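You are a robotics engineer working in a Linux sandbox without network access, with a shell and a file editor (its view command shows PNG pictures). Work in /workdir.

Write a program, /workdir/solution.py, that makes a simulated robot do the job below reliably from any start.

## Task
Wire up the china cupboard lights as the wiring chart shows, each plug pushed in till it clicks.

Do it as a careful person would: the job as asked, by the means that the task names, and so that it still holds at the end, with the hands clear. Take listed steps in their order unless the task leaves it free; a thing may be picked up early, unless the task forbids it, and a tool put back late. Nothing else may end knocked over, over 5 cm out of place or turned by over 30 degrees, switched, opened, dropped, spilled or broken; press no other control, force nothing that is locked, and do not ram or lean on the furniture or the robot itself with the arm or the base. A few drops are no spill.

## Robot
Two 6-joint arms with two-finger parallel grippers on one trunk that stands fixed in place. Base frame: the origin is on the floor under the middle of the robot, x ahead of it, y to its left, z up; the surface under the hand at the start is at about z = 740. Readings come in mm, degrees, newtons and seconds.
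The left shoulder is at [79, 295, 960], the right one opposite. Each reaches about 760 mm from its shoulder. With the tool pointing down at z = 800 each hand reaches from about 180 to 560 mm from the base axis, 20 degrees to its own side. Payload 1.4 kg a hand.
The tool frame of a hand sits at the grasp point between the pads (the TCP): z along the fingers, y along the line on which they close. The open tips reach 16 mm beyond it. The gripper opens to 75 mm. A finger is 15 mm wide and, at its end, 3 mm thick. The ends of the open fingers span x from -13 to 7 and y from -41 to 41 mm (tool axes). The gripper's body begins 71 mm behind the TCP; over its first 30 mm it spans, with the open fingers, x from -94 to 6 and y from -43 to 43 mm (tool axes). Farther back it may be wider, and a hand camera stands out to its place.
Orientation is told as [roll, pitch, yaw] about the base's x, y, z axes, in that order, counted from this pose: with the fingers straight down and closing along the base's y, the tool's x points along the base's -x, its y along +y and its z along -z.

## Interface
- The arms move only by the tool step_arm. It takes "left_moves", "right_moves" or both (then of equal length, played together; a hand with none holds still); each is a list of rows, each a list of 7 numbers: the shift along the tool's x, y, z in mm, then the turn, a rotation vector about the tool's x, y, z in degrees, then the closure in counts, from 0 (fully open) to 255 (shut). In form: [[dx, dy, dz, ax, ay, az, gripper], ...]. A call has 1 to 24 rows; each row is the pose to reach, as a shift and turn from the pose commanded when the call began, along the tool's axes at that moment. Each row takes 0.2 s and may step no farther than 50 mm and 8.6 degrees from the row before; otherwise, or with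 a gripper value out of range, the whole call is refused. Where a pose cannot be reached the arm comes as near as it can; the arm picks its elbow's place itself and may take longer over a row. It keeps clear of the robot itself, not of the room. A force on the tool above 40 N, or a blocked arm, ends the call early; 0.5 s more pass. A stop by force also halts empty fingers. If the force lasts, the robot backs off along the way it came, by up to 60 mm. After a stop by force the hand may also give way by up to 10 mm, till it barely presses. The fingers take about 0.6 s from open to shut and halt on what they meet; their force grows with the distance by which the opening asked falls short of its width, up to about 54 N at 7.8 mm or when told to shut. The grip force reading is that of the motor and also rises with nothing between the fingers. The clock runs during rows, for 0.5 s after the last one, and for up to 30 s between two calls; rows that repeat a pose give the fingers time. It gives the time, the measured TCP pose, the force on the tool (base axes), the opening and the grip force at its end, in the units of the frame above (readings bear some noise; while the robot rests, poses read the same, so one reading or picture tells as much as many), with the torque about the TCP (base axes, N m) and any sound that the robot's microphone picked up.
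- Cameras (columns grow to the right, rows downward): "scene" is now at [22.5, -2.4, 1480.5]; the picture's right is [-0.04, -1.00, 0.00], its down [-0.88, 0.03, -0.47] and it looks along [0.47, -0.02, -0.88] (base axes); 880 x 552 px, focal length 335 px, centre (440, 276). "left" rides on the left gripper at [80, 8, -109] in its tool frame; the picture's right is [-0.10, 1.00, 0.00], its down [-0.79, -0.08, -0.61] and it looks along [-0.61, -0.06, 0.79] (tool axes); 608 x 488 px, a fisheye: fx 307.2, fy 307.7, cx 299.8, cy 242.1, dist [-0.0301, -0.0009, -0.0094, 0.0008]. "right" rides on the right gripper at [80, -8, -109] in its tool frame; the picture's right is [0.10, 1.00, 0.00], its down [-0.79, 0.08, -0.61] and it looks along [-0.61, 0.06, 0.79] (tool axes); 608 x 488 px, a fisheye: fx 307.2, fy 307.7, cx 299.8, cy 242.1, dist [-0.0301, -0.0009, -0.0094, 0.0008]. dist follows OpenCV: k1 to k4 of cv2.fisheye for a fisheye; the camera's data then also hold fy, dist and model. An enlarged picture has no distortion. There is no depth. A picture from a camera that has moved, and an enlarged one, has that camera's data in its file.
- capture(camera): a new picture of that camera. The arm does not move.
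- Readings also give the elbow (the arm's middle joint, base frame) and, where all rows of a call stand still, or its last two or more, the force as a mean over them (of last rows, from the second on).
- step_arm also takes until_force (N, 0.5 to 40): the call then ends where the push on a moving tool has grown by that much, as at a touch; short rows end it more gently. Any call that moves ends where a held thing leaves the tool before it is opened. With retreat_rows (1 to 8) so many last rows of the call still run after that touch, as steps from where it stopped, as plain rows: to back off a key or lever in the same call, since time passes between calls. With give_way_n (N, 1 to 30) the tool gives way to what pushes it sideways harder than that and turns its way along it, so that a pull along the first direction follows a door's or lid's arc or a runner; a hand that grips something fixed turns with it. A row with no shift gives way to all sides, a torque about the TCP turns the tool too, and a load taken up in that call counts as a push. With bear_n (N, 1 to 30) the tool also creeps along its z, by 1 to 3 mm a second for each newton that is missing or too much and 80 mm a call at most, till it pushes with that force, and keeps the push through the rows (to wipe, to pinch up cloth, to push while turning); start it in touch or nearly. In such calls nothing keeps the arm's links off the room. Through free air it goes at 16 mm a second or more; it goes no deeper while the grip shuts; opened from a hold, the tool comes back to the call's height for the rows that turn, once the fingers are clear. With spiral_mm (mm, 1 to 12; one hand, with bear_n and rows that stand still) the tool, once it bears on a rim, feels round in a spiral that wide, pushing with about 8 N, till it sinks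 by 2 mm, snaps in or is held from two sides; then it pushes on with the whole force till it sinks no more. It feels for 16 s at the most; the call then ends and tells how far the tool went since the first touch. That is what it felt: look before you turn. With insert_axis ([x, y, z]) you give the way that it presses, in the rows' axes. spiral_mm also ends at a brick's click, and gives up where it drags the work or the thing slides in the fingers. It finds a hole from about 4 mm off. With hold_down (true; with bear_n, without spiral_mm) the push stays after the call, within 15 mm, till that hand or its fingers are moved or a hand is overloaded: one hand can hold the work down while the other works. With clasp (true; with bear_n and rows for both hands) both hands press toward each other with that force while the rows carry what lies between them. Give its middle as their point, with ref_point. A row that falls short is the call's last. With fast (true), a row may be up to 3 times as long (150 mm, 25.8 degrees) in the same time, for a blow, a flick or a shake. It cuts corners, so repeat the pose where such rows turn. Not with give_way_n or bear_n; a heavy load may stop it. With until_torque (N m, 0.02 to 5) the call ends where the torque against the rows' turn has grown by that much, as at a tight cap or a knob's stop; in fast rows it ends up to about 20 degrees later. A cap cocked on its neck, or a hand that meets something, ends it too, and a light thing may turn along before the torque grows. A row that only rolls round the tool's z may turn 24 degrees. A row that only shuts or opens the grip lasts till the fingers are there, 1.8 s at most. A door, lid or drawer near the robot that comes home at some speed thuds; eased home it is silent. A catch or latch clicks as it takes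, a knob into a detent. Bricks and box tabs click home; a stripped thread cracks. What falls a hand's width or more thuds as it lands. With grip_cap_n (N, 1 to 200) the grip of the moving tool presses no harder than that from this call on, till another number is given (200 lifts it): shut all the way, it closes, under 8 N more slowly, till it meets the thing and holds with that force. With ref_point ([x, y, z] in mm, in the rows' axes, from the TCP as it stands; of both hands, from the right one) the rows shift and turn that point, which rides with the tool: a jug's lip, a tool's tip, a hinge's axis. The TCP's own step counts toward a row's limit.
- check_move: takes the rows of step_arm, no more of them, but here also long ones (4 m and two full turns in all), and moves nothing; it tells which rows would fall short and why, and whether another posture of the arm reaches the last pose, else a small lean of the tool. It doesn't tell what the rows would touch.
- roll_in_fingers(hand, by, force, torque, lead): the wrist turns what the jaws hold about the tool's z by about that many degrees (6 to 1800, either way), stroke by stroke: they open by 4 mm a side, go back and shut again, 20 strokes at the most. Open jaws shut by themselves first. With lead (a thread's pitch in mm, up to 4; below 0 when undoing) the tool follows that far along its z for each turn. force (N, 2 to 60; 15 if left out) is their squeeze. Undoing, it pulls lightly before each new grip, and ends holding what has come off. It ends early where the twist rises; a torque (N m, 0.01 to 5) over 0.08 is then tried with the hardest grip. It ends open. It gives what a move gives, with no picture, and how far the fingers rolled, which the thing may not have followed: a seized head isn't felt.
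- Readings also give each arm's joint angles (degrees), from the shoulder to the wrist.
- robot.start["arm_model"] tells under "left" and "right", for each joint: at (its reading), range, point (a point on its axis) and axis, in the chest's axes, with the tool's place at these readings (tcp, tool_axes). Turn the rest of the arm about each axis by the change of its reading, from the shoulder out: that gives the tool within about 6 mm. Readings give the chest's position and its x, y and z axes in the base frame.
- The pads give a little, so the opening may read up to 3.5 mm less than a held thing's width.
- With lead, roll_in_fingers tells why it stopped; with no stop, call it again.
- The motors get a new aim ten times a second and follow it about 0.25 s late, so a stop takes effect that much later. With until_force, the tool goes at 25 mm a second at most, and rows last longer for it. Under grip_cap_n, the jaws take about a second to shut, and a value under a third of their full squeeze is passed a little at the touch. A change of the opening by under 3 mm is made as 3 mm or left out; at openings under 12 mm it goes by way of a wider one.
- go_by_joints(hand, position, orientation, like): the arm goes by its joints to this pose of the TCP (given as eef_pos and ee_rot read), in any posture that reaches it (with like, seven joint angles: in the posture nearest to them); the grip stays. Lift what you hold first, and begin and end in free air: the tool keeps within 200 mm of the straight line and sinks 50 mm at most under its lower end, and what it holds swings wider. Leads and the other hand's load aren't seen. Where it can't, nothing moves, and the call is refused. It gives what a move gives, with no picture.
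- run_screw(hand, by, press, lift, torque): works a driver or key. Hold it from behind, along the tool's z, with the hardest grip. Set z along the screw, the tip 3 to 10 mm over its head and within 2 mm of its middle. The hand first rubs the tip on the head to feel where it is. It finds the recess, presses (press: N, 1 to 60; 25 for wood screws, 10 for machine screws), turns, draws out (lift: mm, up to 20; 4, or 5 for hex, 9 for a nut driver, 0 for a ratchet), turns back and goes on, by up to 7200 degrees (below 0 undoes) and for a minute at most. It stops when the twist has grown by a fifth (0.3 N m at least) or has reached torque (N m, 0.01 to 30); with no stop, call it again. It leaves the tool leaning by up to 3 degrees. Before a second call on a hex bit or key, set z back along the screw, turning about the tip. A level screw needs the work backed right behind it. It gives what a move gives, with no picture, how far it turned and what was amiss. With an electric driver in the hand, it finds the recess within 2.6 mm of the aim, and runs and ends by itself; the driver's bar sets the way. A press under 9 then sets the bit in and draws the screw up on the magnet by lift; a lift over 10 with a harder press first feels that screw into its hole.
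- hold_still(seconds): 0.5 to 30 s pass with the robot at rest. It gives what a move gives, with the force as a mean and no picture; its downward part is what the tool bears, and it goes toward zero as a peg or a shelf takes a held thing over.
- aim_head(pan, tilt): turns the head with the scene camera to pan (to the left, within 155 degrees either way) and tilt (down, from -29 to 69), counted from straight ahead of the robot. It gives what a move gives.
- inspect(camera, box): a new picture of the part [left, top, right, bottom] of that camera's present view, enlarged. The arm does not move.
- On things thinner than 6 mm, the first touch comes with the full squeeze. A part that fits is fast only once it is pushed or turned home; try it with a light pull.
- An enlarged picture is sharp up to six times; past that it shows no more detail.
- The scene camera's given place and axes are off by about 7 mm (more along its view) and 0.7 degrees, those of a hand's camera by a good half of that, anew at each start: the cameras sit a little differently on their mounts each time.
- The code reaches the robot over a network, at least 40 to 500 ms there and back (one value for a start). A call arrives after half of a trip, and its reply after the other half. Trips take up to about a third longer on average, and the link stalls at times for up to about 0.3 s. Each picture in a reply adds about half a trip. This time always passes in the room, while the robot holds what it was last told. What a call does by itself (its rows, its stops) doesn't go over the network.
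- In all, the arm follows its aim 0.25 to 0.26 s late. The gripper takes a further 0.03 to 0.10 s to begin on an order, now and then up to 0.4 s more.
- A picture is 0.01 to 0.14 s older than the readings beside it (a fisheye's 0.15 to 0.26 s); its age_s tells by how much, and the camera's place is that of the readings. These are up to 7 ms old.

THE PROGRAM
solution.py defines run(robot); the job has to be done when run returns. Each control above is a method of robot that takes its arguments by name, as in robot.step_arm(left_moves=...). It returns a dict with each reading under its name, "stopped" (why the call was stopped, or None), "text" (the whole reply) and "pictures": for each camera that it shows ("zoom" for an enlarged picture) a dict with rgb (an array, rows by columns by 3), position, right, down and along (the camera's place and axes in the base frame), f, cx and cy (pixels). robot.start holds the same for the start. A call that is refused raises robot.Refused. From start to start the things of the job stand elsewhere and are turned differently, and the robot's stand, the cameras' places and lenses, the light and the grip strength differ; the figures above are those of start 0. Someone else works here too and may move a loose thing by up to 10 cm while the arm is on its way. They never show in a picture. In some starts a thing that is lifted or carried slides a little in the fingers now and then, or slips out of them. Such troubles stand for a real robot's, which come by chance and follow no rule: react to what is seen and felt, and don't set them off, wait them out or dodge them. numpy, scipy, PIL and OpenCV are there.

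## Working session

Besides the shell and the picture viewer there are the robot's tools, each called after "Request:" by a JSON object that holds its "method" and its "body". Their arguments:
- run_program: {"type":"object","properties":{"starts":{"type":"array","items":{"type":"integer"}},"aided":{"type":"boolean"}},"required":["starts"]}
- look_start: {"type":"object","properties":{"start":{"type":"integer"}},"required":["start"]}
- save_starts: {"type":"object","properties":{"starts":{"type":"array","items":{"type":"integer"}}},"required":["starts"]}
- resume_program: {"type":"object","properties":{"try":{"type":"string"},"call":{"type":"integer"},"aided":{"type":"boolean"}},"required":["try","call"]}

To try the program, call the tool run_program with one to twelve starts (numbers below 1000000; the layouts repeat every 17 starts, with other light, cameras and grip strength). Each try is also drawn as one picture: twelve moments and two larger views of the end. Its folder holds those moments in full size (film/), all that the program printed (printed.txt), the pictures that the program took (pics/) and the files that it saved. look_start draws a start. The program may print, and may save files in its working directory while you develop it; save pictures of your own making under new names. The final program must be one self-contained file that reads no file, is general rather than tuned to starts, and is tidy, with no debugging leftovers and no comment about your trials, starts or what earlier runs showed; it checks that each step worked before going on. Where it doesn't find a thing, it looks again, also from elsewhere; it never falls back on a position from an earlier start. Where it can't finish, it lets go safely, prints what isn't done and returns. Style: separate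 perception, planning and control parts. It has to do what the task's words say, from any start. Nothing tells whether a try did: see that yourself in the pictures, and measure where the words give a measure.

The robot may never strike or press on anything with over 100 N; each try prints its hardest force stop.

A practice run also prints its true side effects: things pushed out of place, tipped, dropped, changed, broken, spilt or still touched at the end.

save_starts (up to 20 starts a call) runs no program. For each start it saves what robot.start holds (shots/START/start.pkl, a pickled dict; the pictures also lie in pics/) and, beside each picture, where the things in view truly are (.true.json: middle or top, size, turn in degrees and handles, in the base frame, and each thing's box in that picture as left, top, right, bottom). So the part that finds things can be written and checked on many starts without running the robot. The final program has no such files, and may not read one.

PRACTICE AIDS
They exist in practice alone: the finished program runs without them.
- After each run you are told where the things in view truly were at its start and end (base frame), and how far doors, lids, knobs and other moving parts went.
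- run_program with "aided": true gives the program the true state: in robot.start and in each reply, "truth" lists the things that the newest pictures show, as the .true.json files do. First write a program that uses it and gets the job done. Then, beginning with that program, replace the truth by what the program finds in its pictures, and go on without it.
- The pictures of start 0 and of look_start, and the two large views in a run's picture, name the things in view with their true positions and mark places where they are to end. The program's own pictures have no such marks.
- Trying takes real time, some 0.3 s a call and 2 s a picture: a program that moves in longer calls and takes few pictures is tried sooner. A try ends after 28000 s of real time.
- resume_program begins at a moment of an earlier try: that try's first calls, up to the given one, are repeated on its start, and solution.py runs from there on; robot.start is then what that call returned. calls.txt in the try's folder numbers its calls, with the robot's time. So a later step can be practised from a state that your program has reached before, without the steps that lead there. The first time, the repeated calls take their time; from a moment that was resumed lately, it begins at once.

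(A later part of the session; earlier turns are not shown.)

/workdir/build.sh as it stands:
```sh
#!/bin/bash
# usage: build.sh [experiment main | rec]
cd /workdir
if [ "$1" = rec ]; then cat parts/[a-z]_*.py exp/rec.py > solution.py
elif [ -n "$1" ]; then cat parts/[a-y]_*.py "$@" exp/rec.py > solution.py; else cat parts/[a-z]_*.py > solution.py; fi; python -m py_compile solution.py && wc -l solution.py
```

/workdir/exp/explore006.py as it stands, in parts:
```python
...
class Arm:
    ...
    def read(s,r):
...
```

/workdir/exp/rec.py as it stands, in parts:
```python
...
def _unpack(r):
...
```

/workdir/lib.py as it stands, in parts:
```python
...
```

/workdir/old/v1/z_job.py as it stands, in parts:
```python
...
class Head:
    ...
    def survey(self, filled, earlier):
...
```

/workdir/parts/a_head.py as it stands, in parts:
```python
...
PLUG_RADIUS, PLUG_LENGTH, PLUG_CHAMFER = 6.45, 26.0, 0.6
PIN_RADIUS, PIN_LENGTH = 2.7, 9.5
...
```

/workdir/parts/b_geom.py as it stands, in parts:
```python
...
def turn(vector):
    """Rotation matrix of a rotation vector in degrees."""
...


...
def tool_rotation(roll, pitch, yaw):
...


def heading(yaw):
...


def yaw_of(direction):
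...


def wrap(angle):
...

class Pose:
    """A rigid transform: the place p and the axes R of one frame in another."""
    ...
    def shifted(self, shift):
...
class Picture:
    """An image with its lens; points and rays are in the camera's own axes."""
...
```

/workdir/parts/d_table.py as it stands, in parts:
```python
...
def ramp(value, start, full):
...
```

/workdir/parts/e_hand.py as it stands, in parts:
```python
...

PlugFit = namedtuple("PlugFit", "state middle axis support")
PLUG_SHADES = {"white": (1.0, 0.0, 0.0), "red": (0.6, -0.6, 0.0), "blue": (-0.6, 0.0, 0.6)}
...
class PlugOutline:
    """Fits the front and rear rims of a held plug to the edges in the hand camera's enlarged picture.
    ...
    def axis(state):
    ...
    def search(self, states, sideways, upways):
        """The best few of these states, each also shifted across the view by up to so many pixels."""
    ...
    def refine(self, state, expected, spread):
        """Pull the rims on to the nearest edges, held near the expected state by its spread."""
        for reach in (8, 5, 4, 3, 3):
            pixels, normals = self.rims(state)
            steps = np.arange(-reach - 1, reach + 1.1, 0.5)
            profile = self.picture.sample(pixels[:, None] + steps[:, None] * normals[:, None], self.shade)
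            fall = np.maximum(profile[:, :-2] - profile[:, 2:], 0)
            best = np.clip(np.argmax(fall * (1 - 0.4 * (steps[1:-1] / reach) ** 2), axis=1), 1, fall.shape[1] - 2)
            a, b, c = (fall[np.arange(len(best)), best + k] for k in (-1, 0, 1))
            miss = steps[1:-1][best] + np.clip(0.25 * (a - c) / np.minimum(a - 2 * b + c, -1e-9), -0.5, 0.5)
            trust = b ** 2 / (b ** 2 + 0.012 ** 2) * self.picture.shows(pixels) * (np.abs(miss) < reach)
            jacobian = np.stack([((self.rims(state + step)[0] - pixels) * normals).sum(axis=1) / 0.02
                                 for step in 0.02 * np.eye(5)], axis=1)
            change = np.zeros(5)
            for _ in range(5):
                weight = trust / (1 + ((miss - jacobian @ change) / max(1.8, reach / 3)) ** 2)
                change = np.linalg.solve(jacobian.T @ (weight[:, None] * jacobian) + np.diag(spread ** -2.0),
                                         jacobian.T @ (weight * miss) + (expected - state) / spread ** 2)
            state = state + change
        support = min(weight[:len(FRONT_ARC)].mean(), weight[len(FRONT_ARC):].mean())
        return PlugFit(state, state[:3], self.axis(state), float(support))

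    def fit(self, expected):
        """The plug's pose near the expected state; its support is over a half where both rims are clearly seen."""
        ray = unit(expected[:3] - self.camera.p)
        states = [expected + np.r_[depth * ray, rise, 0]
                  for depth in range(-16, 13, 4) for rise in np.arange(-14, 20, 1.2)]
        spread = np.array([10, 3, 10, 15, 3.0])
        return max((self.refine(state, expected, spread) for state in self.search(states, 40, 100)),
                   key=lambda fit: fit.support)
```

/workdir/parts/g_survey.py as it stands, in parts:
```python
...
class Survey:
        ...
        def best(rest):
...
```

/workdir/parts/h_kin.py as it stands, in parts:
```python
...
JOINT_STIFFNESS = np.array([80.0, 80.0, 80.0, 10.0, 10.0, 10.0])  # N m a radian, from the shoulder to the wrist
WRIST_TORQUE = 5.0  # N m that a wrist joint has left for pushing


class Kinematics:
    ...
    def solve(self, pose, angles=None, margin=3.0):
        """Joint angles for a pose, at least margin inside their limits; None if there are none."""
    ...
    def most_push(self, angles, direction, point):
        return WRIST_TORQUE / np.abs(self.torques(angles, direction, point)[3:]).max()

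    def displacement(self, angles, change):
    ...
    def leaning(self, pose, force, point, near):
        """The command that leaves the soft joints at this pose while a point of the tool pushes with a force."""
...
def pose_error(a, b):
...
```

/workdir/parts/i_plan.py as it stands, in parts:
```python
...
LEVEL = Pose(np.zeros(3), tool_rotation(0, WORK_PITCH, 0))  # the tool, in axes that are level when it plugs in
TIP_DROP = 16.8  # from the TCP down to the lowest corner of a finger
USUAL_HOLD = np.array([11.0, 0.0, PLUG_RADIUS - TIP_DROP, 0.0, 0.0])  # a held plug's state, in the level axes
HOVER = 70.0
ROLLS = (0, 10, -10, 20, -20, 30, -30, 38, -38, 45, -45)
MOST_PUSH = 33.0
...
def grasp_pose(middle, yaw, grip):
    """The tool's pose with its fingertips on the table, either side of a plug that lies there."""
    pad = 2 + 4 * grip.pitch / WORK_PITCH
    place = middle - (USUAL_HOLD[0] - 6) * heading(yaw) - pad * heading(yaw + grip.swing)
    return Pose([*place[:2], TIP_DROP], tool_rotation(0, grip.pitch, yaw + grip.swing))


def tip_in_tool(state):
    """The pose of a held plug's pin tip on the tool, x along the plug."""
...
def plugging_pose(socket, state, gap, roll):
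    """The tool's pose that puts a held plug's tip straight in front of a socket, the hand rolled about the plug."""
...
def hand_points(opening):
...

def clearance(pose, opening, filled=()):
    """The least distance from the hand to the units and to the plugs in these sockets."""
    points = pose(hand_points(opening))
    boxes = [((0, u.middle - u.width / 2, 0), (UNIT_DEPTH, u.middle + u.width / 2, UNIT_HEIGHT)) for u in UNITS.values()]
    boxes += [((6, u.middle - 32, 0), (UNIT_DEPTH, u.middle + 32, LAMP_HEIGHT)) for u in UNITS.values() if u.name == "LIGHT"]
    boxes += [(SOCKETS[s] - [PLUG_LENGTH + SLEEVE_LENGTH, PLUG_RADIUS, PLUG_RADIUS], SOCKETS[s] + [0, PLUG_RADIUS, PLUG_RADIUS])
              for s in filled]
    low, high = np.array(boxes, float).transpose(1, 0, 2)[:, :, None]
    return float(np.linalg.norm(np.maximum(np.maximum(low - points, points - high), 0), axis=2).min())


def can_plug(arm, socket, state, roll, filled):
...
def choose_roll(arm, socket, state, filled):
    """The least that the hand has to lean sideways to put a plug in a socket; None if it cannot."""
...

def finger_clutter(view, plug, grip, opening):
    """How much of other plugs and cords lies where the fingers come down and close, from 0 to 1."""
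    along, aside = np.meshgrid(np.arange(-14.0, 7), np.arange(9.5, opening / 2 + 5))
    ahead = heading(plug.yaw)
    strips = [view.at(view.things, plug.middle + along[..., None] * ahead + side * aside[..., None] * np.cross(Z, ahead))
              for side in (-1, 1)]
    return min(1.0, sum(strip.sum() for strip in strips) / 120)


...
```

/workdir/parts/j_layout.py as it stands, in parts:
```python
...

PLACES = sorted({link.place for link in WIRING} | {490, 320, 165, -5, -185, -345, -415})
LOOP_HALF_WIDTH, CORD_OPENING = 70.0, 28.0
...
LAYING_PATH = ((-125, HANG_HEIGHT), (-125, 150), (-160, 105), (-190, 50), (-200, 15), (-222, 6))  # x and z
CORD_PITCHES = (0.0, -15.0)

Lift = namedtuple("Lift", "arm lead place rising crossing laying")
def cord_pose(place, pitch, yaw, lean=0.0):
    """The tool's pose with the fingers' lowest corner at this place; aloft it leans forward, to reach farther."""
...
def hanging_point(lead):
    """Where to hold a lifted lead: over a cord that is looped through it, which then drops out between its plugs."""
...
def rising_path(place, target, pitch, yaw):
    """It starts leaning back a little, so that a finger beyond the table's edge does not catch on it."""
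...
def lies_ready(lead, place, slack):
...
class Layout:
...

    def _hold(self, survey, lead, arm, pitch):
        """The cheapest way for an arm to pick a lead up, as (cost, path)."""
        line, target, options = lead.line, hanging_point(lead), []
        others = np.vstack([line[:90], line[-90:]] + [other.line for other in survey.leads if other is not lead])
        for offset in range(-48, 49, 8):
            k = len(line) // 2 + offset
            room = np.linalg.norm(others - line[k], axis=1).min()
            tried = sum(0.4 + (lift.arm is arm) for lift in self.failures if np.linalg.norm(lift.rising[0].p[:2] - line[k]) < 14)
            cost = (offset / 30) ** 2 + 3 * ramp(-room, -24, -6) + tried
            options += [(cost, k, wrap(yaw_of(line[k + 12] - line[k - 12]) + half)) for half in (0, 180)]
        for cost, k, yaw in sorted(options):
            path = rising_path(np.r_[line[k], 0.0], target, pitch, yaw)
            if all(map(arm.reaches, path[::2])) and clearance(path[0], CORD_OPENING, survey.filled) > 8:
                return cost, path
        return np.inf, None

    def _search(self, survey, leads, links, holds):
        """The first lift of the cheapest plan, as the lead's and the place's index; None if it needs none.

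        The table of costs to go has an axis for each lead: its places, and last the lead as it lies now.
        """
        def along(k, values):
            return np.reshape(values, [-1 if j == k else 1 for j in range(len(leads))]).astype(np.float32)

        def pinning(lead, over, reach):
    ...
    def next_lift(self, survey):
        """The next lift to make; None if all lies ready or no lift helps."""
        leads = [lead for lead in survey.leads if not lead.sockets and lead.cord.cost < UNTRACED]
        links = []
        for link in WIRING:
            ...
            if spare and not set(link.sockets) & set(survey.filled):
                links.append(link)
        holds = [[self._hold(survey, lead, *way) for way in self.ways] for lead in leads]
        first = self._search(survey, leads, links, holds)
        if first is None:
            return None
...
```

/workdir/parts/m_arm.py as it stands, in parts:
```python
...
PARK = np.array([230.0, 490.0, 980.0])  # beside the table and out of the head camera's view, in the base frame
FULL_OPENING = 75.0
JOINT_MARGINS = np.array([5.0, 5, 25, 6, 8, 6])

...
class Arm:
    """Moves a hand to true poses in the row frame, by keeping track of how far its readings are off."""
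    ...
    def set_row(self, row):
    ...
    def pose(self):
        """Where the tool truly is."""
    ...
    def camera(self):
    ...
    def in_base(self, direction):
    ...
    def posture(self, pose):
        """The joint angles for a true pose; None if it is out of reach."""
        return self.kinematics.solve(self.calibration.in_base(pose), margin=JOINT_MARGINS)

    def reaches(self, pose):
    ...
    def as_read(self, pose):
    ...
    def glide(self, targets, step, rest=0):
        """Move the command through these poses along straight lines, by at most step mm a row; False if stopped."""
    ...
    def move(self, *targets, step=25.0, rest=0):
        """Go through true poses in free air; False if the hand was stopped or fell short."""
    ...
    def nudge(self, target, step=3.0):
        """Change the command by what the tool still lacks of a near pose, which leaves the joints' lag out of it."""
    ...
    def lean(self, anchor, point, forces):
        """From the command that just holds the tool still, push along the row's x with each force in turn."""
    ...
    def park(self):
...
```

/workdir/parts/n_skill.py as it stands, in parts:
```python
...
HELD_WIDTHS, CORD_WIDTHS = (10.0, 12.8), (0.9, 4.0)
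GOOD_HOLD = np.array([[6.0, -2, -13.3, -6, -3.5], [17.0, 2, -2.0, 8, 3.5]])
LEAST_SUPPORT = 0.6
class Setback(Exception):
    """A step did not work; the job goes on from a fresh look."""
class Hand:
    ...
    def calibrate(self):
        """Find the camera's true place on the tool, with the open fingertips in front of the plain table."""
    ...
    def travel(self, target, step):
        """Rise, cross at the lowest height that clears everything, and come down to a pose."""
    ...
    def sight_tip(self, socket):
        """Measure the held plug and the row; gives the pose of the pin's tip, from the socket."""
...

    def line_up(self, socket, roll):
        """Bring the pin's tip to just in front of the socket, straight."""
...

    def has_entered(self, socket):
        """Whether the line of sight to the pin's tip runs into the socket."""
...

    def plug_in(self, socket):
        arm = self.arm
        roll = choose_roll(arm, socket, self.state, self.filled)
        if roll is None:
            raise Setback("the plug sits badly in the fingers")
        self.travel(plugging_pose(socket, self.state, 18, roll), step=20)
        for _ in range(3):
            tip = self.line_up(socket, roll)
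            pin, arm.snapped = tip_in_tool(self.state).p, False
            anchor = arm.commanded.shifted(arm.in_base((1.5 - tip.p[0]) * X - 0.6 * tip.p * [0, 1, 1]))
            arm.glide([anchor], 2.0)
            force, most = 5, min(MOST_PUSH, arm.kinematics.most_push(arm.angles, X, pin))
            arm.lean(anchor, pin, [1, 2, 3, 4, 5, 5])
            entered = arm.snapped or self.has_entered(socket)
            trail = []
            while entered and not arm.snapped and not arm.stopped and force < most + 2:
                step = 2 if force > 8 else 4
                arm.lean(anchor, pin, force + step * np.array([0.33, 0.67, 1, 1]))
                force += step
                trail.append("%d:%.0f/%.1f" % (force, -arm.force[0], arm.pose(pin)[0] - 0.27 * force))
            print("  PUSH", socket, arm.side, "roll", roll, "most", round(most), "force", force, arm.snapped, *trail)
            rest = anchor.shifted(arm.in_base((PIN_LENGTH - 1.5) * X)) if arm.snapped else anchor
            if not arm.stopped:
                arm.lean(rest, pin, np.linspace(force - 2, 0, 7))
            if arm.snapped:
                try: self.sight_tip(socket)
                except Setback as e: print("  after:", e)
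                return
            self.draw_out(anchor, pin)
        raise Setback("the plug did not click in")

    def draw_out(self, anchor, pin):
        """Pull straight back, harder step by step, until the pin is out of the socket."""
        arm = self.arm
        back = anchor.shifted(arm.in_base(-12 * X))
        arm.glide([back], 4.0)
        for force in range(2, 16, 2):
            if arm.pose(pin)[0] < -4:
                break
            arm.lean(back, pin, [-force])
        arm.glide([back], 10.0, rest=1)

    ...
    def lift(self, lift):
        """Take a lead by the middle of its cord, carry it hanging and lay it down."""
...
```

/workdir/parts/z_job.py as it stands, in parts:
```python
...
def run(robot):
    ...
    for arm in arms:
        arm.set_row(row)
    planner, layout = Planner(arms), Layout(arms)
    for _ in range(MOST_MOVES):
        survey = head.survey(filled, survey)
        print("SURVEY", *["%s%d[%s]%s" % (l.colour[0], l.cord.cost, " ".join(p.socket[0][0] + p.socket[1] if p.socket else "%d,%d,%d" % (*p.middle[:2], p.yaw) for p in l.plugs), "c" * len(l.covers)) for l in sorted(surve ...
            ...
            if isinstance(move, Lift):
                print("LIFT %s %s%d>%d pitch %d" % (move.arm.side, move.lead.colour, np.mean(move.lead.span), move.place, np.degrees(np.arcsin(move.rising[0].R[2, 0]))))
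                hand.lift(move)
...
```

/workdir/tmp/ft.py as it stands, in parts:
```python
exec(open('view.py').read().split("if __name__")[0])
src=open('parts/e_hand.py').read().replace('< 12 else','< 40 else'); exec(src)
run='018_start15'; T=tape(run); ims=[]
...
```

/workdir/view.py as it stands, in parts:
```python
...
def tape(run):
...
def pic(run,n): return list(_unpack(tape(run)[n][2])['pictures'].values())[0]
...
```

```bash
cd /workdir && mkdir -p old/v3 && cp parts/* old/v3/ && python - <<'EOF'
import re
def sub(f,a,b,n=1):
    s=open(f).read(); assert s.count(a)>=1,(f,a); open(f,'w').write(s.replace(a,b) if n==0 else s.replace(a,b,n))
f='parts/h_kin.py'
sub(f,"""WRIST_TORQUE = 5.0  # N m that a wrist joint has left for pushing
""","""JOINT_TORQUES = np.array([20.0, 20.0, 20.0, 5.0, 5.0, 5.0])  # N m that the joints have left for pushing
""")
sub(f,"""        return WRIST_TORQUE / np.abs(self.torques(angles, direction, point)[3:]).max()
""","""        \"\"\"The force at which a joint's torque runs out, or its command reaches the end of its range.\"\"\"
        torques = self.torques(angles, direction, point)
        room = np.where(torques > 0, self.limits[1] - angles, angles - self.limits[0])
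        return (np.minimum(np.radians(room) * JOINT_STIFFNESS, JOINT_TORQUES) / (np.abs(torques) + 1e-9)).min()
""")
f='parts/i_plan.py'
sub(f,"USUAL_HOLD = np.array([11.0, 0.0, PLUG_RADIUS - TIP_DROP, 0.0, 0.0])  # a held plug's state, in the level axes",
"USUAL_HOLD = np.array([8.0, 0.0, -9.8, 0.0, 0.0])  # a held plug's state, in the level axes\nPAD_TO_MIDDLE = 3.5  # how far behind its middle a plug is gripped\nROBOT_BODY = np.array([[-500.0, -410, 0], [168, 410, 858]])  # the box in the base frame that a hand cannot enter")
sub(f,"(USUAL_HOLD[0] - 6) * heading(yaw)","PAD_TO_MIDDLE * heading(yaw)")
sub(f,"def clearance(","""def meets_robot(reading):
    points = reading(hand_points(FULL_OPENING))
    return bool(np.all((points > ROBOT_BODY[0]) & (points < ROBOT_BODY[1]), axis=1).any())


def clearance(""")
sub(f,"HOVER = 70.0","HOVER, FULL_OPENING = 70.0, 75.0")
f='parts/m_arm.py'
sub(f,"FULL_OPENING = 75.0\n","")
sub(f,"""        return self.kinematics.solve(self.calibration.in_base(pose), margin=JOINT_MARGINS)
""","""        angles = self.kinematics.solve(self.calibration.in_base(pose), margin=JOINT_MARGINS)
        return None if angles is None or meets_robot(self.calibration.as_read(pose, angles)) else angles
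""")
EOF
cat >> tmp/chk2.py <<'EOF'

exec(open('lib.py').read())
print()
err=[]
for y,z,g,p,yaw,lim in D:
    x=next((x for x in range(400,100,-1) if meets_robot(Pose([x,y,z],tool_rotation(0,p,yaw)))),0)
    err.append(x-lim)
    if abs(x-lim-6)>12: print(y,z,p,yaw,lim,x)
print(np.percentile(err,[0,10,50,90,100]))
EOF
python tmp/chk2.py | tail -n +26; sed -i 's/for rx,ry in .*/import sys\nUSUAL_HOLD[0]=float(sys.argv[1])\nfor rx,ry in ((485,10),(535,-190)):/' tmp/rolls.py; python tmp/rolls.py 5.5; python tmp/rolls.py 8
```

```text
0 756 -36 -45 274.0 299
0 756 -36 -20 310.0 329
0 756 -36 -45 274.0 299
0 756 -36 -20 310.0 329
0 780 -15 -45 243.0 273
0 780 -15 -20 270.0 295
0 780 -15 0 276 295
0 780 -15 20 266 295
0 780 -15 45 242.0 273
0 780 -36 -45 274.0 299
0 780 -36 -20 310.0 329
0 800 -36 -45 274.0 299
0 800 -36 -20 310.0 329
0 825 -36 -45 260.0 286
0 825 -36 45 261.0 286
380 756 0 0 194.0 179
460 756 -36 0 214.0 242
[-15.   1.   5.  18.  31.]
row 485 10
('light A', 'A')         .  . 26 24 23 23 23 23 25 27 29  .  . |  .  .  .  .  .  .  . 35 35 36 34  .  .
('splitter', 'A')        .  . 30 28 27 26 27 28 30 32 35  .  . |  .  .  .  . 32 30 29 29 29 30 33  .  .
('dimmer', 'OUT')        .  . 26 24 22 22 21 22 23 25 27  .  . |  .  .  .  .  .  .  .  .  .  . 33  .  .
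('splitter', 'IN')       .  . 29 27 25 25 25 26 28 31 33  .  . |  .  .  .  .  . 32 31 30 31 32 34  .  .
('supply', 'OUT')        .  . 29 26 24 23 22 22 23 24 26  .  . |  .  .  .  .  .  .  .  .  .  .  .  .  .
('dimmer', 'IN')         .  . 26 24 23 22 21 22 22 24 26  .  . |  .  .  .  .  .  .  .  .  .  .  .  .  .
('splitter', 'B')        .  . 32 30 28 28 28 29 31 34  .  .  . |  .  . 36 33 30 29 27 27 27 29 31 34  .
('light B', 'B')         . 33 35 36 35 34  .  .  .  .  .  .  . |  . 32 30 27 25 24 23 23 23 25 26  .  .
('light C', 'C')         .  .  .  .  .  .  .  .  .  .  .  .  . |  .  . 26 24 23 22 21 22 22 24 26 28 33
('splitter', 'C')        .  . 33 31 30 29 30 31 33  .  .  .  . |  .  . 34 31 29 27 26 26 26 27 29  .  .
row 535 -190
('light A', 'A')         .  . 31 29 28 27 27 28  .  .  .  .  . |  .  .  . 30 28 26 26 25 26 27 29  .  .
('splitter', 'A')        .  . 35 35 33  .  .  .  .  .  .  .  . |  .  . 28 26 24 23 22 22 23 24 26  .  .
('dimmer', 'OUT')        .  . 28 26 25 24 24 25 27 29 31  .  . |  .  .  .  .  .  . 29 28 29 31 33  .  .
('splitter', 'IN')       .  . 35 33 31 31  .  .  .  .  .  .  . |  .  . 29 27 25 24 23 23 24 25 27  .  .
('supply', 'OUT')        .  . 26 24 23 22 22 22 23 25 27  .  . |  .  .  .  .  .  .  .  .  . 36 35  .  .
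('dimmer', 'IN')         .  . 27 25 24 23 23 24 25 27 30  .  . |  .  .  .  .  .  .  . 30 31 33 35  .  .
('splitter', 'B')        .  . 35 36  .  .  .  .  .  .  .  .  . |  .  . 27 25 23 22 22 22 23 24 26 28  .
('light B', 'B')         .  .  .  .  .  .  .  .  .  .  .  .  . |  . 28 26 24 22 22 21 22 23 25 27  .  .
('light C', 'C')         .  .  .  .  .  .  .  .  .  .  .  .  . |  .  . 27 25 24 23 23 24 26 28 30 33 38
('splitter', 'C')        .  .  .  .  .  .  .  .  .  .  .  .  . |  .  . 27 25 23 22 21 22 22 24 26  .  .
row 485 10
('light A', 'A')         . 29 26 24 23 23 23 23 25 27 29 32  . |  .  .  .  .  .  .  . 35 36 36 34 33  .
('splitter', 'A')        . 33 30 28 27 26 27 28 30 32 35 39  . |  .  .  .  . 32 30 29 29 29 31 33 36  .
('dimmer', 'OUT')        . 28 26 24 22 22 21 22 23 25 27  .  . |  .  .  .  .  .  .  .  .  .  . 33  .  .
('splitter', 'IN')       .  . 29 27 25 25 25 26 28 31 33 37  . |  .  .  .  .  . 32 31 30 31 32 35 35  .
('supply', 'OUT')        . 31 29 26 24 23 22 22 23 24 26 28  . |  .  .  .  .  .  .  .  .  .  .  .  .  .
('dimmer', 'IN')         . 29 26 24 23 22 21 22 22 24 26 28  . |  .  .  .  .  .  .  .  .  .  .  .  .  .
('splitter', 'B')        . 35 32 30 28 28 28 30 31 34  .  .  . |  .  . 36 33 31 29 28 27 28 29 31 34  .
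('light B', 'B')         . 33 35 36 35 35  .  .  .  .  .  .  . |  . 32 30 27 25 24 23 23 23 25 26 29  .
('light C', 'C')         . 32  .  .  .  .  .  .  .  .  .  .  . |  . 29 26 24 23 22 21 22 22 24 26 28 33
('splitter', 'C')        . 36 34 31 30 30 30 31 33  .  .  .  . |  . 38 34 31 29 27 26 26 26 27 29  .  .
row 535 -190
('light A', 'A')         . 34 31 29 28 27 27 28  .  .  .  .  . |  .  .  . 30 28 26 26 25 26 27 29 32  .
('splitter', 'A')        . 34 35 35 33  .  .  .  .  .  .  .  . |  . 31 28 26 24 23 22 22 23 24 26 29  .
('dimmer', 'OUT')        . 31 28 26 25 24 24 25 27 29 31  .  . |  .  .  .  .  .  . 29 29 29 31 33  .  .
('splitter', 'IN')       .  . 36 33 31 31  .  .  .  .  .  .  . |  .  . 29 27 25 24 23 23 24 25 27 29  .
('supply', 'OUT')        . 28 26 24 23 22 22 22 23 25 27 30  . |  .  .  .  .  .  .  .  .  . 36 35 33  .
('dimmer', 'IN')         . 30 27 25 24 23 23 24 25 27 30 32  . |  .  .  .  .  .  .  . 30 31 33 35 35  .
('splitter', 'B')        . 33 35 36  .  .  .  .  .  .  .  .  . |  . 30 27 25 23 22 22 22 23 24 26 28  .
('light B', 'B')         .  .  .  .  .  .  .  .  .  .  .  .  . |  . 28 26 24 22 22 21 22 23 25 27 29  .
('light C', 'C')         .  .  .  .  .  .  .  .  .  .  .  .  . |  . 30 27 25 24 23 23 24 26 28 30 33 38
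('splitter', 'C')        . 33  .  .  .  .  .  .  .  .  .  .  . |  . 29 27 25 23 22 21 22 22 24 26  .  .
```

```bash
cd /workdir && python - <<'EOF'
def sub(f,a,b):
    s=open(f).read(); assert s.count(a)==1,(f,a,s.count(a)); open(f,'w').write(s.replace(a,b))
def cut(f,a,b,new):
    s=open(f).read(); i=s.index(a); j=s.index(b,i); open(f,'w').write(s[:i]+new+s[j:])
f='parts/e_hand.py'
sub(f,"""        return max((self.refine(state, expected, spread) for state in self.search(states, 40, 100)),
                   key=lambda fit: fit.support)
""","""        fit = max((self.refine(state, expected, spread) for state in self.search(states, 40, 100)),
                  key=lambda fit: fit.support)
        return fit._replace(state=self.unclipped(fit.state, expected[2]))

    def unclipped(self, state, height):
        \"\"\"The fingers hide the sides of a plug that sits far forward, so it seems too far off; its height tells.\"\"\"
        ray = (state[:3] - self.camera.p) / (state[0] - self.camera.p[0])
        nearer = np.clip((state[2] - height) / ray[2], 0, max(state[0] - RIM_IN_VIEW, 0))
        return state - nearer * np.r_[ray, 0.5, 0]
""")
sub(f,'PlugFit = namedtuple("PlugFit", "state middle axis support")','PlugFit = namedtuple("PlugFit", "state support")\nRIM_IN_VIEW = 7.5  # how far ahead of the TCP a held plug\'s middle can be with its whole rear rim in view')
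sub(f,"PlugFit(state, state[:3], self.axis(state), float(support))","PlugFit(state, float(support))")

f='parts/i_plan.py'
sub(f,"ROLLS = (0, 10, -10, 20, -20, 30, -30, 38, -38, 45, -45)","ROLLS = (0, 10, -10, 20, -20, 30, -30, 38, -38, 42, -42, 46, -46)")
sub(f,"def finger_clutter(",'''def push_limit(arm, socket, state, roll):
    angles = arm.posture(plugging_pose(socket, state, -PIN_LENGTH / 2, roll))
    angles = arm.angles if angles is None else angles
    return min(MOST_PUSH, arm.kinematics.most_push(angles, arm.in_base(X), tip_in_tool(state).p))


def strongest_roll(arm, socket, state, roll, filled):
    """The roll, within reach from this one, at which the wrist's joints share the load of a push best."""
    rolls = [roll]
    for way in (-1, 1):
        onward = sorted((other for other in ROLLS if way * (other - roll) > 0), key=lambda other: way * other)
        rolls += itertools.takewhile(lambda other: can_plug(arm, socket, state, other, filled), onward)
    return max(rolls, key=lambda other: push_limit(arm, socket, state, other) - abs(other - roll) / 60)


def finger_clutter(''')

f='parts/n_skill.py'
sub(f,"GOOD_HOLD = np.array([[6.0, -2, -13.3, -6, -3.5], [17.0, 2, -2.0, 8, 3.5]])","GOOD_HOLD = np.array([[5.0, -2, -13.3, -6, -3.5], [12.5, 2, -2.0, 8, 3.5]])")
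cut(f,"    def line_up(","    def has_entered(",'''    def sight_line(self, roll):
        """The way from the camera to the held pin's tip, for each mm along the plug."""
        tip = tip_in_tool(self.state)
        ray = turn(roll * X) @ tip.R.T @ (tip.p - self.arm.mount.p)
        return ray / ray[0]

    def approach_pose(self, socket, gap, roll):
        """The pin comes in along the camera's line of sight, so that it meets the socket whatever its true distance."""
        return plugging_pose(socket, self.state, 0, roll).shifted(-gap * self.sight_line(roll))

    def line_up(self, socket, roll):
        """Bring the pin's tip close to the socket; gives the gap that is left and where it is bound, from the middle."""
        for steps_left in range(6, -1, -1):
            tip = self.sight_tip(socket)
            if clearance(plugging_pose(socket, self.state, -PIN_LENGTH, roll), 12, self.filled) < 0.5:
                raise Setback("the plug sits badly in the fingers")
            gap, miss = -tip.p[0], tip.p - tip.p[0] * self.sight_line(roll)
            print("  miss", miss[1:])
            if not steps_left or (gap < 7.5 and np.linalg.norm(miss) < 1.2 and np.degrees(np.linalg.norm(tip.R[1:, 0])) < 2):
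                return gap, miss
            self.arm.nudge(self.approach_pose(socket, np.clip(gap / 2.6, max(3.0, min(gap - 1, 3 + np.linalg.norm(miss))), 8), roll))

''')
cut(f,"    def plug_in(","    def draw_out(",'''    def plug_in(self, socket):
        arm = self.arm
        roll = choose_roll(arm, socket, self.state, self.filled)
        if roll is None:
            raise Setback("the plug sits badly in the fingers")
        self.travel(self.approach_pose(socket, 18, roll), step=20)
        for attempt in range(3):
            if attempt:
                arm.move(self.approach_pose(socket, 34, roll), self.approach_pose(socket, 18, roll), step=8, rest=1)
            gap, miss = self.line_up(socket, roll)
            pin, arm.snapped = tip_in_tool(self.state).p, False
            anchor = arm.commanded.shifted(arm.in_base((gap + 3.5) * self.sight_line(roll) - 0.6 * miss))
            arm.glide([anchor], 2.0)
            arm.lean(anchor, pin, [1, 2, 3, 4, 5, 5])
            if arm.snapped or self.has_entered(socket):
                self.press(anchor, pin, 5, push_limit(arm, socket, self.state, roll))
                stronger = roll if arm.snapped else strongest_roll(arm, socket, self.state, roll, self.filled)
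                if stronger != roll:
                    anchor = self.roll_in_socket(socket, anchor, roll, stronger)
                    self.press(anchor, pin, 9, push_limit(arm, socket, self.state, stronger) + 2)
            else:
                print("  MISSED")
            if arm.snapped:
                return
            self.draw_out(anchor, pin)
        raise Setback("the plug did not click in")

    def press(self, anchor, pin, force, most):
        """Push harder step by step, up to the click or the limit; then ease off, all the way after a click."""
        arm, trail = self.arm, []
        while not arm.snapped and force < most - 0.5:
            step = min(2 if force > 8 else 4, most + 0.5 - force)
            force += step
            if not arm.lean(anchor, pin, force - step * np.array([0.67, 0.33, 0, 0])):
                force = 2
                break
            trail.append("%d:%.0f/%.1f" % (force, -arm.force[0], arm.pose(pin)[0] - 0.27 * force))
        print("  PUSH", arm.side, "most", round(most), "force", force, arm.snapped, *trail)
        if arm.snapped:
            arm.lean(anchor.shifted(arm.in_base((PIN_LENGTH - 3.5) * X)), pin, np.linspace(force - 2, 0, 7))
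        else:
            arm.lean(anchor, pin, np.linspace(force, 8, 5))

    def roll_in_socket(self, socket, anchor, roll, new_roll):
        """Roll the hand about the entered pin, keeping a light push on it; gives the command that holds it there."""
        arm, pin = self.arm, tip_in_tool(self.state).p
        poses = [arm.as_read(plugging_pose(socket, self.state, -3, angle)) for angle in np.linspace(roll, new_roll, 13)]
        sag = pose_error(anchor, poses[0])
        anchors = [Pose(pose.p + sag[:3], turn(sag[3:]) @ pose.R) for pose in poses]
        arm.glide([arm.kinematics.leaning(pose, 8 * arm.in_base(X), pin, arm.angles) for pose in anchors], 45.0)
        print("  ROLLED", new_roll)
        return anchors[-1]

''')

f='parts/j_layout.py'
sub(f,"{490, 320, 165, -5, -185, -345, -415}","{450, 320, 165, -5, -185, -360}")
EOF
cat > tmp/refit.py <<'EOF'
exec(open('/workdir/view.py').read().split("if __name__")[0])
for run,ns,mount in (('023_start3',[157,161,304,356,362,368,547,620,717],[82.4,2.6,-112.3]),):
    st=_unpack(tape(run)[0][2]); r=type('R',(),{})(); r.start=st; a=Arm(r,'left')
    for n,c in zip(ns,['white']*3+['blue']*3+['red']*3):
        f=PlugOutline(Picture(pic(run,n)),LEVEL@Pose(mount,a.mount.R),c).fit(USUAL_HOLD); print(n,f)
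EOF
python tmp/refit.py; python tmp/lay.py
```

```text
157 PlugFit(state=array([ 9.8, -0.4, -9.8,  0.1,  0.8]), support=0.717976053506814)
161 PlugFit(state=array([ 9.8, -0.4, -9.8,  0.1,  0.8]), support=0.6373447833317022)
304 PlugFit(state=array([ 8.6, -0.3, -9.8, -2.9,  0.8]), support=0.6770816726871189)
356 PlugFit(state=array([11.1, -0.3, -9.8,  0.4,  0.6]), support=0.7601484995628107)
362 PlugFit(state=array([ -1.7,  -0.5, -10.3,  -7. ,   0.7]), support=0.8878515418803187)
368 PlugFit(state=array([11.5, -0.3, -9.8, -0.4,  0.5]), support=0.7791550406922464)
547 PlugFit(state=array([10.9, -0.3, -9.8,  0. ,  1.4]), support=0.7954764569982684)
620 PlugFit(state=array([ 8.6, -0.4, -9.8, -0.3,  0.4]), support=0.8580818143861092)
717 PlugFit(state=array([ 7.4, -0.4, -9.7,  0.1,  1.2]), support=0.9363891397343614)
[array([-74.7, 219. ,   6.5]), array([-78.3, 270.1,   6.5])] [-206.9  178.8] [-61.9 321.7]
0 [492.   7.] R:w-14>-185(0c) L:r129>450(0) L:w323>85(1) L:b-95>245(-2) R:w-185>-95(0) R:w-308>-275(1) L:r450>395(0) t1/5
1 [537.  -1.] R:w-320>-275(0) L:w377>450(1) L:b-111>320(-17) L:w450>-95(-14) L:r171>450(1c) L:w69>85(0) L:b320>245(0) L:r450>395(0) t1/6
2 [ 543. -149.] R:w23>-95(0c) L:r154>85(0) L:w356>245(0) L:r85>395(0) L:w245>85(0) R:b-192>245(-14) R:w-380>-275(0) t1/6
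3 [ 538. -133.] R:w-286>-275(0) L:w373>85(-2) L:r211>395(-2) R:b-127>245(-13c) R:w-51>-95(0) t1/4
5 [ 524. -128.] L:w383>85(0) L:r203>395(0) R:b-115>245(-13) R:w-54>-95(0) t1/3
6 [488. -72.] L:r251>450(-1c) R:w-377>-275(0) R:b-101>165(1c) R:w-33>-95(0) L:b165>245(0) L:w355>85(1) L:r450>395(0) t1/6
7 [521. -76.] L:r140>85(1) L:w363>245(0) R:w-270>-275(-2) L:r85>395(0) L:w245>85(0) L:b-90>245(-15) R:w-68>-95(0) t1/5
8 [466. -90.] L:w281>85(1) R:b-158>245(-13c) R:w-35>-95(1) t2/4
9 [522. -87.] L:w384>320(0) L:r182>450(0) L:w320>165(0) L:b-19>320(-17) R:w21>-95(-1) L:w165>85(0) L:b320>245(0) L:r450>395(0) t1/6
10 [555. -86.] L:r199>320(0) R:w-281>-360(2) R:b-93>-185(1) R:w77>-5(0) R:b-185>165(-15) R:w-4>-185(0) L:w458>-5(-12) L:r320>395(0) L:b165>245(0) R:w-4>85(0) R:w-185>-95(0) R:w-360>-275(0) t1/8
11 [ 538. -135.] R:w96>-185(0) L:w387>85(-1) L:r220>395(-1) R:b-30>245(-12) R:w-185>-95(0) R:w-318>-275(0) t1/4
12 [543. -87.] R:w-65>-5(2c) R:w-241>-360(2c) R:b-154>165(-13) R:w-4>-185(0) L:w425>-5(-12) L:r288>395(2) L:b165>245(0) R:w-4>85(0) R:w-185>-95(0) R:w-360>-275(0) t1/8
4 [528. -88.] R:w-282>-360(-1) L:w374>450(0) L:r213>320(-1) R:w112>-5(1) R:b-144>165(2) R:w-4>-185(0) L:w450>-5(-15) L:r320>395(0) L:b165>245(0) L:w-4>85(0) R:w-185>-95(0) R:w-360>-275(0) t1/8
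15 [ 485. -187.] L:r189>245(-1) L:w418>85(-15) R:w-365>-275(0) L:r245>395(0) R:b-143>245(2) R:w-35>-95(0) t1/4
```

```bash
cd /workdir && python - <<'EOF'
def sub(f,a,b):
    s=open(f).read(); assert s.count(a)==1,(f,a,s.count(a)); open(f,'w').write(s.replace(a,b))
def cut(f,a,b,new):
    s=open(f).read(); i=s.index(a); j=s.index(b,i); open(f,'w').write(s[:i]+new+s[j:])
f='parts/j_layout.py'
cut(f,"    def _hold(","    def _search(",'''    def _grasps(self, survey, lead, arm, reach):
        """Places on a cord to take it by, up to so far from its middle, as (cost, place, yaw), cheapest first."""
        line, options = lead.line, []
        others = np.vstack([line[:30], line[-30:]] + [other.line for other in survey.leads if other is not lead])
        for k in range(max(len(line) // 2 - reach, 60), min(len(line) // 2 + reach, len(line) - 60) + 1, 8):
            room = np.linalg.norm(np.vstack([others, line[:k - 60], line[k + 60:]]) - line[k], axis=1).min()
            tried = sum(0.4 + (lift.arm is arm) for lift in self.failures if np.linalg.norm(lift.rising[0].p[:2] - line[k]) < 14)
            cost = ((k - len(line) / 2) / 30) ** 2 + 3 * ramp(-room, -24, -6) + tried
            options += [(cost, np.r_[line[k], 0.0], wrap(yaw_of(line[k + 12] - line[k - 12]) + half)) for half in (0, 180)]
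        return sorted(options, key=lambda option: option[0])

    def _hold(self, survey, lead, arm, pitch):
        """The cheapest way for an arm to pick a lead up, as (cost, path)."""
        target = hanging_point(lead)
        for cost, place, yaw in self._grasps(survey, lead, arm, 48):
            path = rising_path(place, target, pitch, yaw)
            if all(map(arm.reaches, path[::2])) and clearance(path[0], CORD_OPENING, survey.filled) > 8:
                return cost, path
        return np.inf, None

    def _drag(self, survey, lead):
        """A short drag, by the side of its loop, that brings a lead's middle within reach; None if there is none."""
        middle = lead.line[len(lead.line) // 2]
        shift = np.clip([min(LAYING_PATH[-1][0] - middle[0], -40 - lead.line[:, 0].max()),
                         np.clip(middle[1], PLACES[1], PLACES[-2]) - middle[1], 0], -90, 90)
        options = [(cost - pitch / 15, arm, pitch, place, yaw) for arm, pitch in self.ways
                   for cost, place, yaw in self._grasps(survey, lead, arm, 144) if np.linalg.norm(shift) > 20]
        for _, arm, pitch, place, yaw in sorted(options, key=lambda option: option[0]):
            path = [cord_pose(place + share * shift + z * Z, pitch, yaw) for share, z in DRAGGING_PATH]
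            if all(arm.reaches(pose.shifted(-8 * X)) and clearance(pose, CORD_OPENING, survey.filled) > 8 for pose in path):
                return Lift(arm, lead, None, path[:2], path[2:3], path[3:])
        return None

''')
sub(f,"CORD_PITCHES =","DRAGGING_PATH = ((0, 0), (0.1, 25), (0.9, 25), (1, 5))\nCORD_PITCHES =")
sub(f,"""        first = self._search(survey, leads, links, holds)
""","""        for lead, ways in zip(leads, holds):
            ready = any(link.colour == lead.colour and lies_ready(lead, link.place, 1) for link in links)
            drags = sum(lift.place is None and lift.lead.colour == lead.colour for lift in self.lifts)
            if not ready and drags < 4 and all(path is None for _, path in ways) and (drag := self._drag(survey, lead)):
                self.lifts.append(drag)
                return drag
        first = self._search(survey, leads, links, holds)
""")
f='parts/z_job.py'
sub(f,"""        arm.set_row(row)
""","""        arm.set_row(row)
        hands[arm].calibrate()
        arm.park()
""")
sub(f,'''"LIFT %s %s%d>%d pitch %d"''','''"LIFT %s %s%d>%s pitch %d"''')
EOF
./build.sh rec
```

```text
1845 solution.py
```

Request:
{"method": "run_program", "body": {"starts": [8,3]}}

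```text
start 8: the program ran to its end; ended at 1025 s after 569 calls; force stops 0; side effects: none; picture: runs/026_start8/film.png
truly, at the start (base frame, mm): red lead middle [239.0, 87.0, 742.0]; red plug middle [319.0, 119.0, 746.0], turned -85.0 degrees; red plug middle [324.0, 70.0, 746.0], turned -85.0 degrees; blue lead middle [314.0, -246.0, 745.0]; blue plug middle [401.0, -232.0, 746.0], turned -97.0 degrees; blue plug middle [393.0, -283.0, 747.0], turned -101.0 degrees; white lead middle [342.0, 187.0, 742.0]; white plug middle [405.0, 246.0, 746.0], turned -64.0 degrees; white plug middle [427.0, 201.0, 746.0], turned -64.0 degrees; white lead middle [336.0, -122.0, 743.0]; white plug middle [424.0, -112.0, 746.0], turned -102.0 degrees; white plug middle [412.0, -169.0, 746.0], turned -105.0 degrees; white lead middle [322.0, -356.0, 742.0]; white plug middle [407.0, -341.0, 746.0], turned -97.0 degrees; white plug middle [401.0, -391.0, 746.0], turned -97.0 degrees
truly, at the end (base frame, mm): red lead middle [386.0, 263.0, 757.0]; red plug middle [471.0, 310.0, 780.0], turned -90.0 degrees; red plug middle [471.0, 220.0, 780.0], turned -90.0 degrees; blue lead middle [389.0, 72.0, 759.0]; blue plug middle [471.0, 170.0, 780.0], turned -89.0 degrees; blue plug middle [471.0, -30.0, 780.0], turned -90.0 degrees; white lead middle [386.0, 0.0, 758.0]; white plug middle [471.0, 70.0, 780.0], turned -89.0 degrees; white plug middle [470.0, -70.0, 780.0], turned -90.0 degrees; white lead middle [387.0, -184.0, 758.0]; white plug middle [471.0, -110.0, 780.0], turned -89.0 degrees; white plug middle [471.0, -260.0, 780.0], turned -90.0 degrees; white lead middle [395.0, -269.0, 759.0]; white plug middle [471.0, -150.0, 780.0], turned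 -90.0 degrees; white plug middle [471.0, -389.0, 780.0], turned -92.0 degrees
END 10 setbacks 1 lifts 7 moves 11

start 3: the program ran to its end; ended at 855 s after 539 calls; force stops 0; side effects: none; picture: runs/026_start3/film.png
truly, at the start (base frame, mm): red lead middle [309.0, 79.0, 742.0]; red plug middle [393.0, 59.0, 746.0], turned -120.0 degrees; red plug middle [368.0, 16.0, 746.0], turned -120.0 degrees; blue lead middle [384.0, -262.0, 744.0]; blue plug middle [469.0, -279.0, 746.0], turned -119.0 degrees; blue plug middle [445.0, -323.0, 746.0], turned -119.0 degrees; white lead middle [317.0, 240.0, 742.0]; white plug middle [402.0, 225.0, 746.0], turned -117.0 degrees; white plug middle [379.0, 181.0, 746.0], turned -117.0 degrees; white lead middle [381.0, -194.0, 743.0]; white plug middle [460.0, -159.0, 746.0], turned -83.0 degrees; white plug middle [466.0, -207.0, 747.0], turned -82.0 degrees; white lead middle [308.0, -430.0, 742.0]; white plug middle [384.0, -388.0, 746.0], turned -78.0 degrees; white plug middle [394.0, -437.0, 746.0], turned -78.0 degrees
truly, at the end (base frame, mm): red lead middle [436.0, 220.0, 771.0]; red plug middle [521.0, 260.0, 780.0], turned -90.0 degrees; red plug middle [520.0, 170.0, 781.0], turned -95.0 degrees; blue lead middle [439.0, 21.0, 757.0]; blue plug middle [521.0, 120.0, 780.0], turned -90.0 degrees; blue plug middle [520.0, -80.0, 779.0], turned -90.0 degrees; white lead middle [437.0, -50.0, 756.0]; white plug middle [521.0, 20.0, 780.0], turned -89.0 degrees; white plug middle [521.0, -120.0, 780.0], turned -90.0 degrees; white lead middle [437.0, -234.0, 758.0]; white plug middle [521.0, -160.0, 780.0], turned -89.0 degrees; white plug middle [521.0, -310.0, 780.0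], turned -90.0 degrees; white lead middle [444.0, -320.0, 760.0]; white plug middle [521.0, -200.0, 780.0], turned -90.0 degrees; white plug middle [521.0, -440.0, 779.0], turned -91.0 degrees
END 10 setbacks 0 lifts 6 moves 10
```

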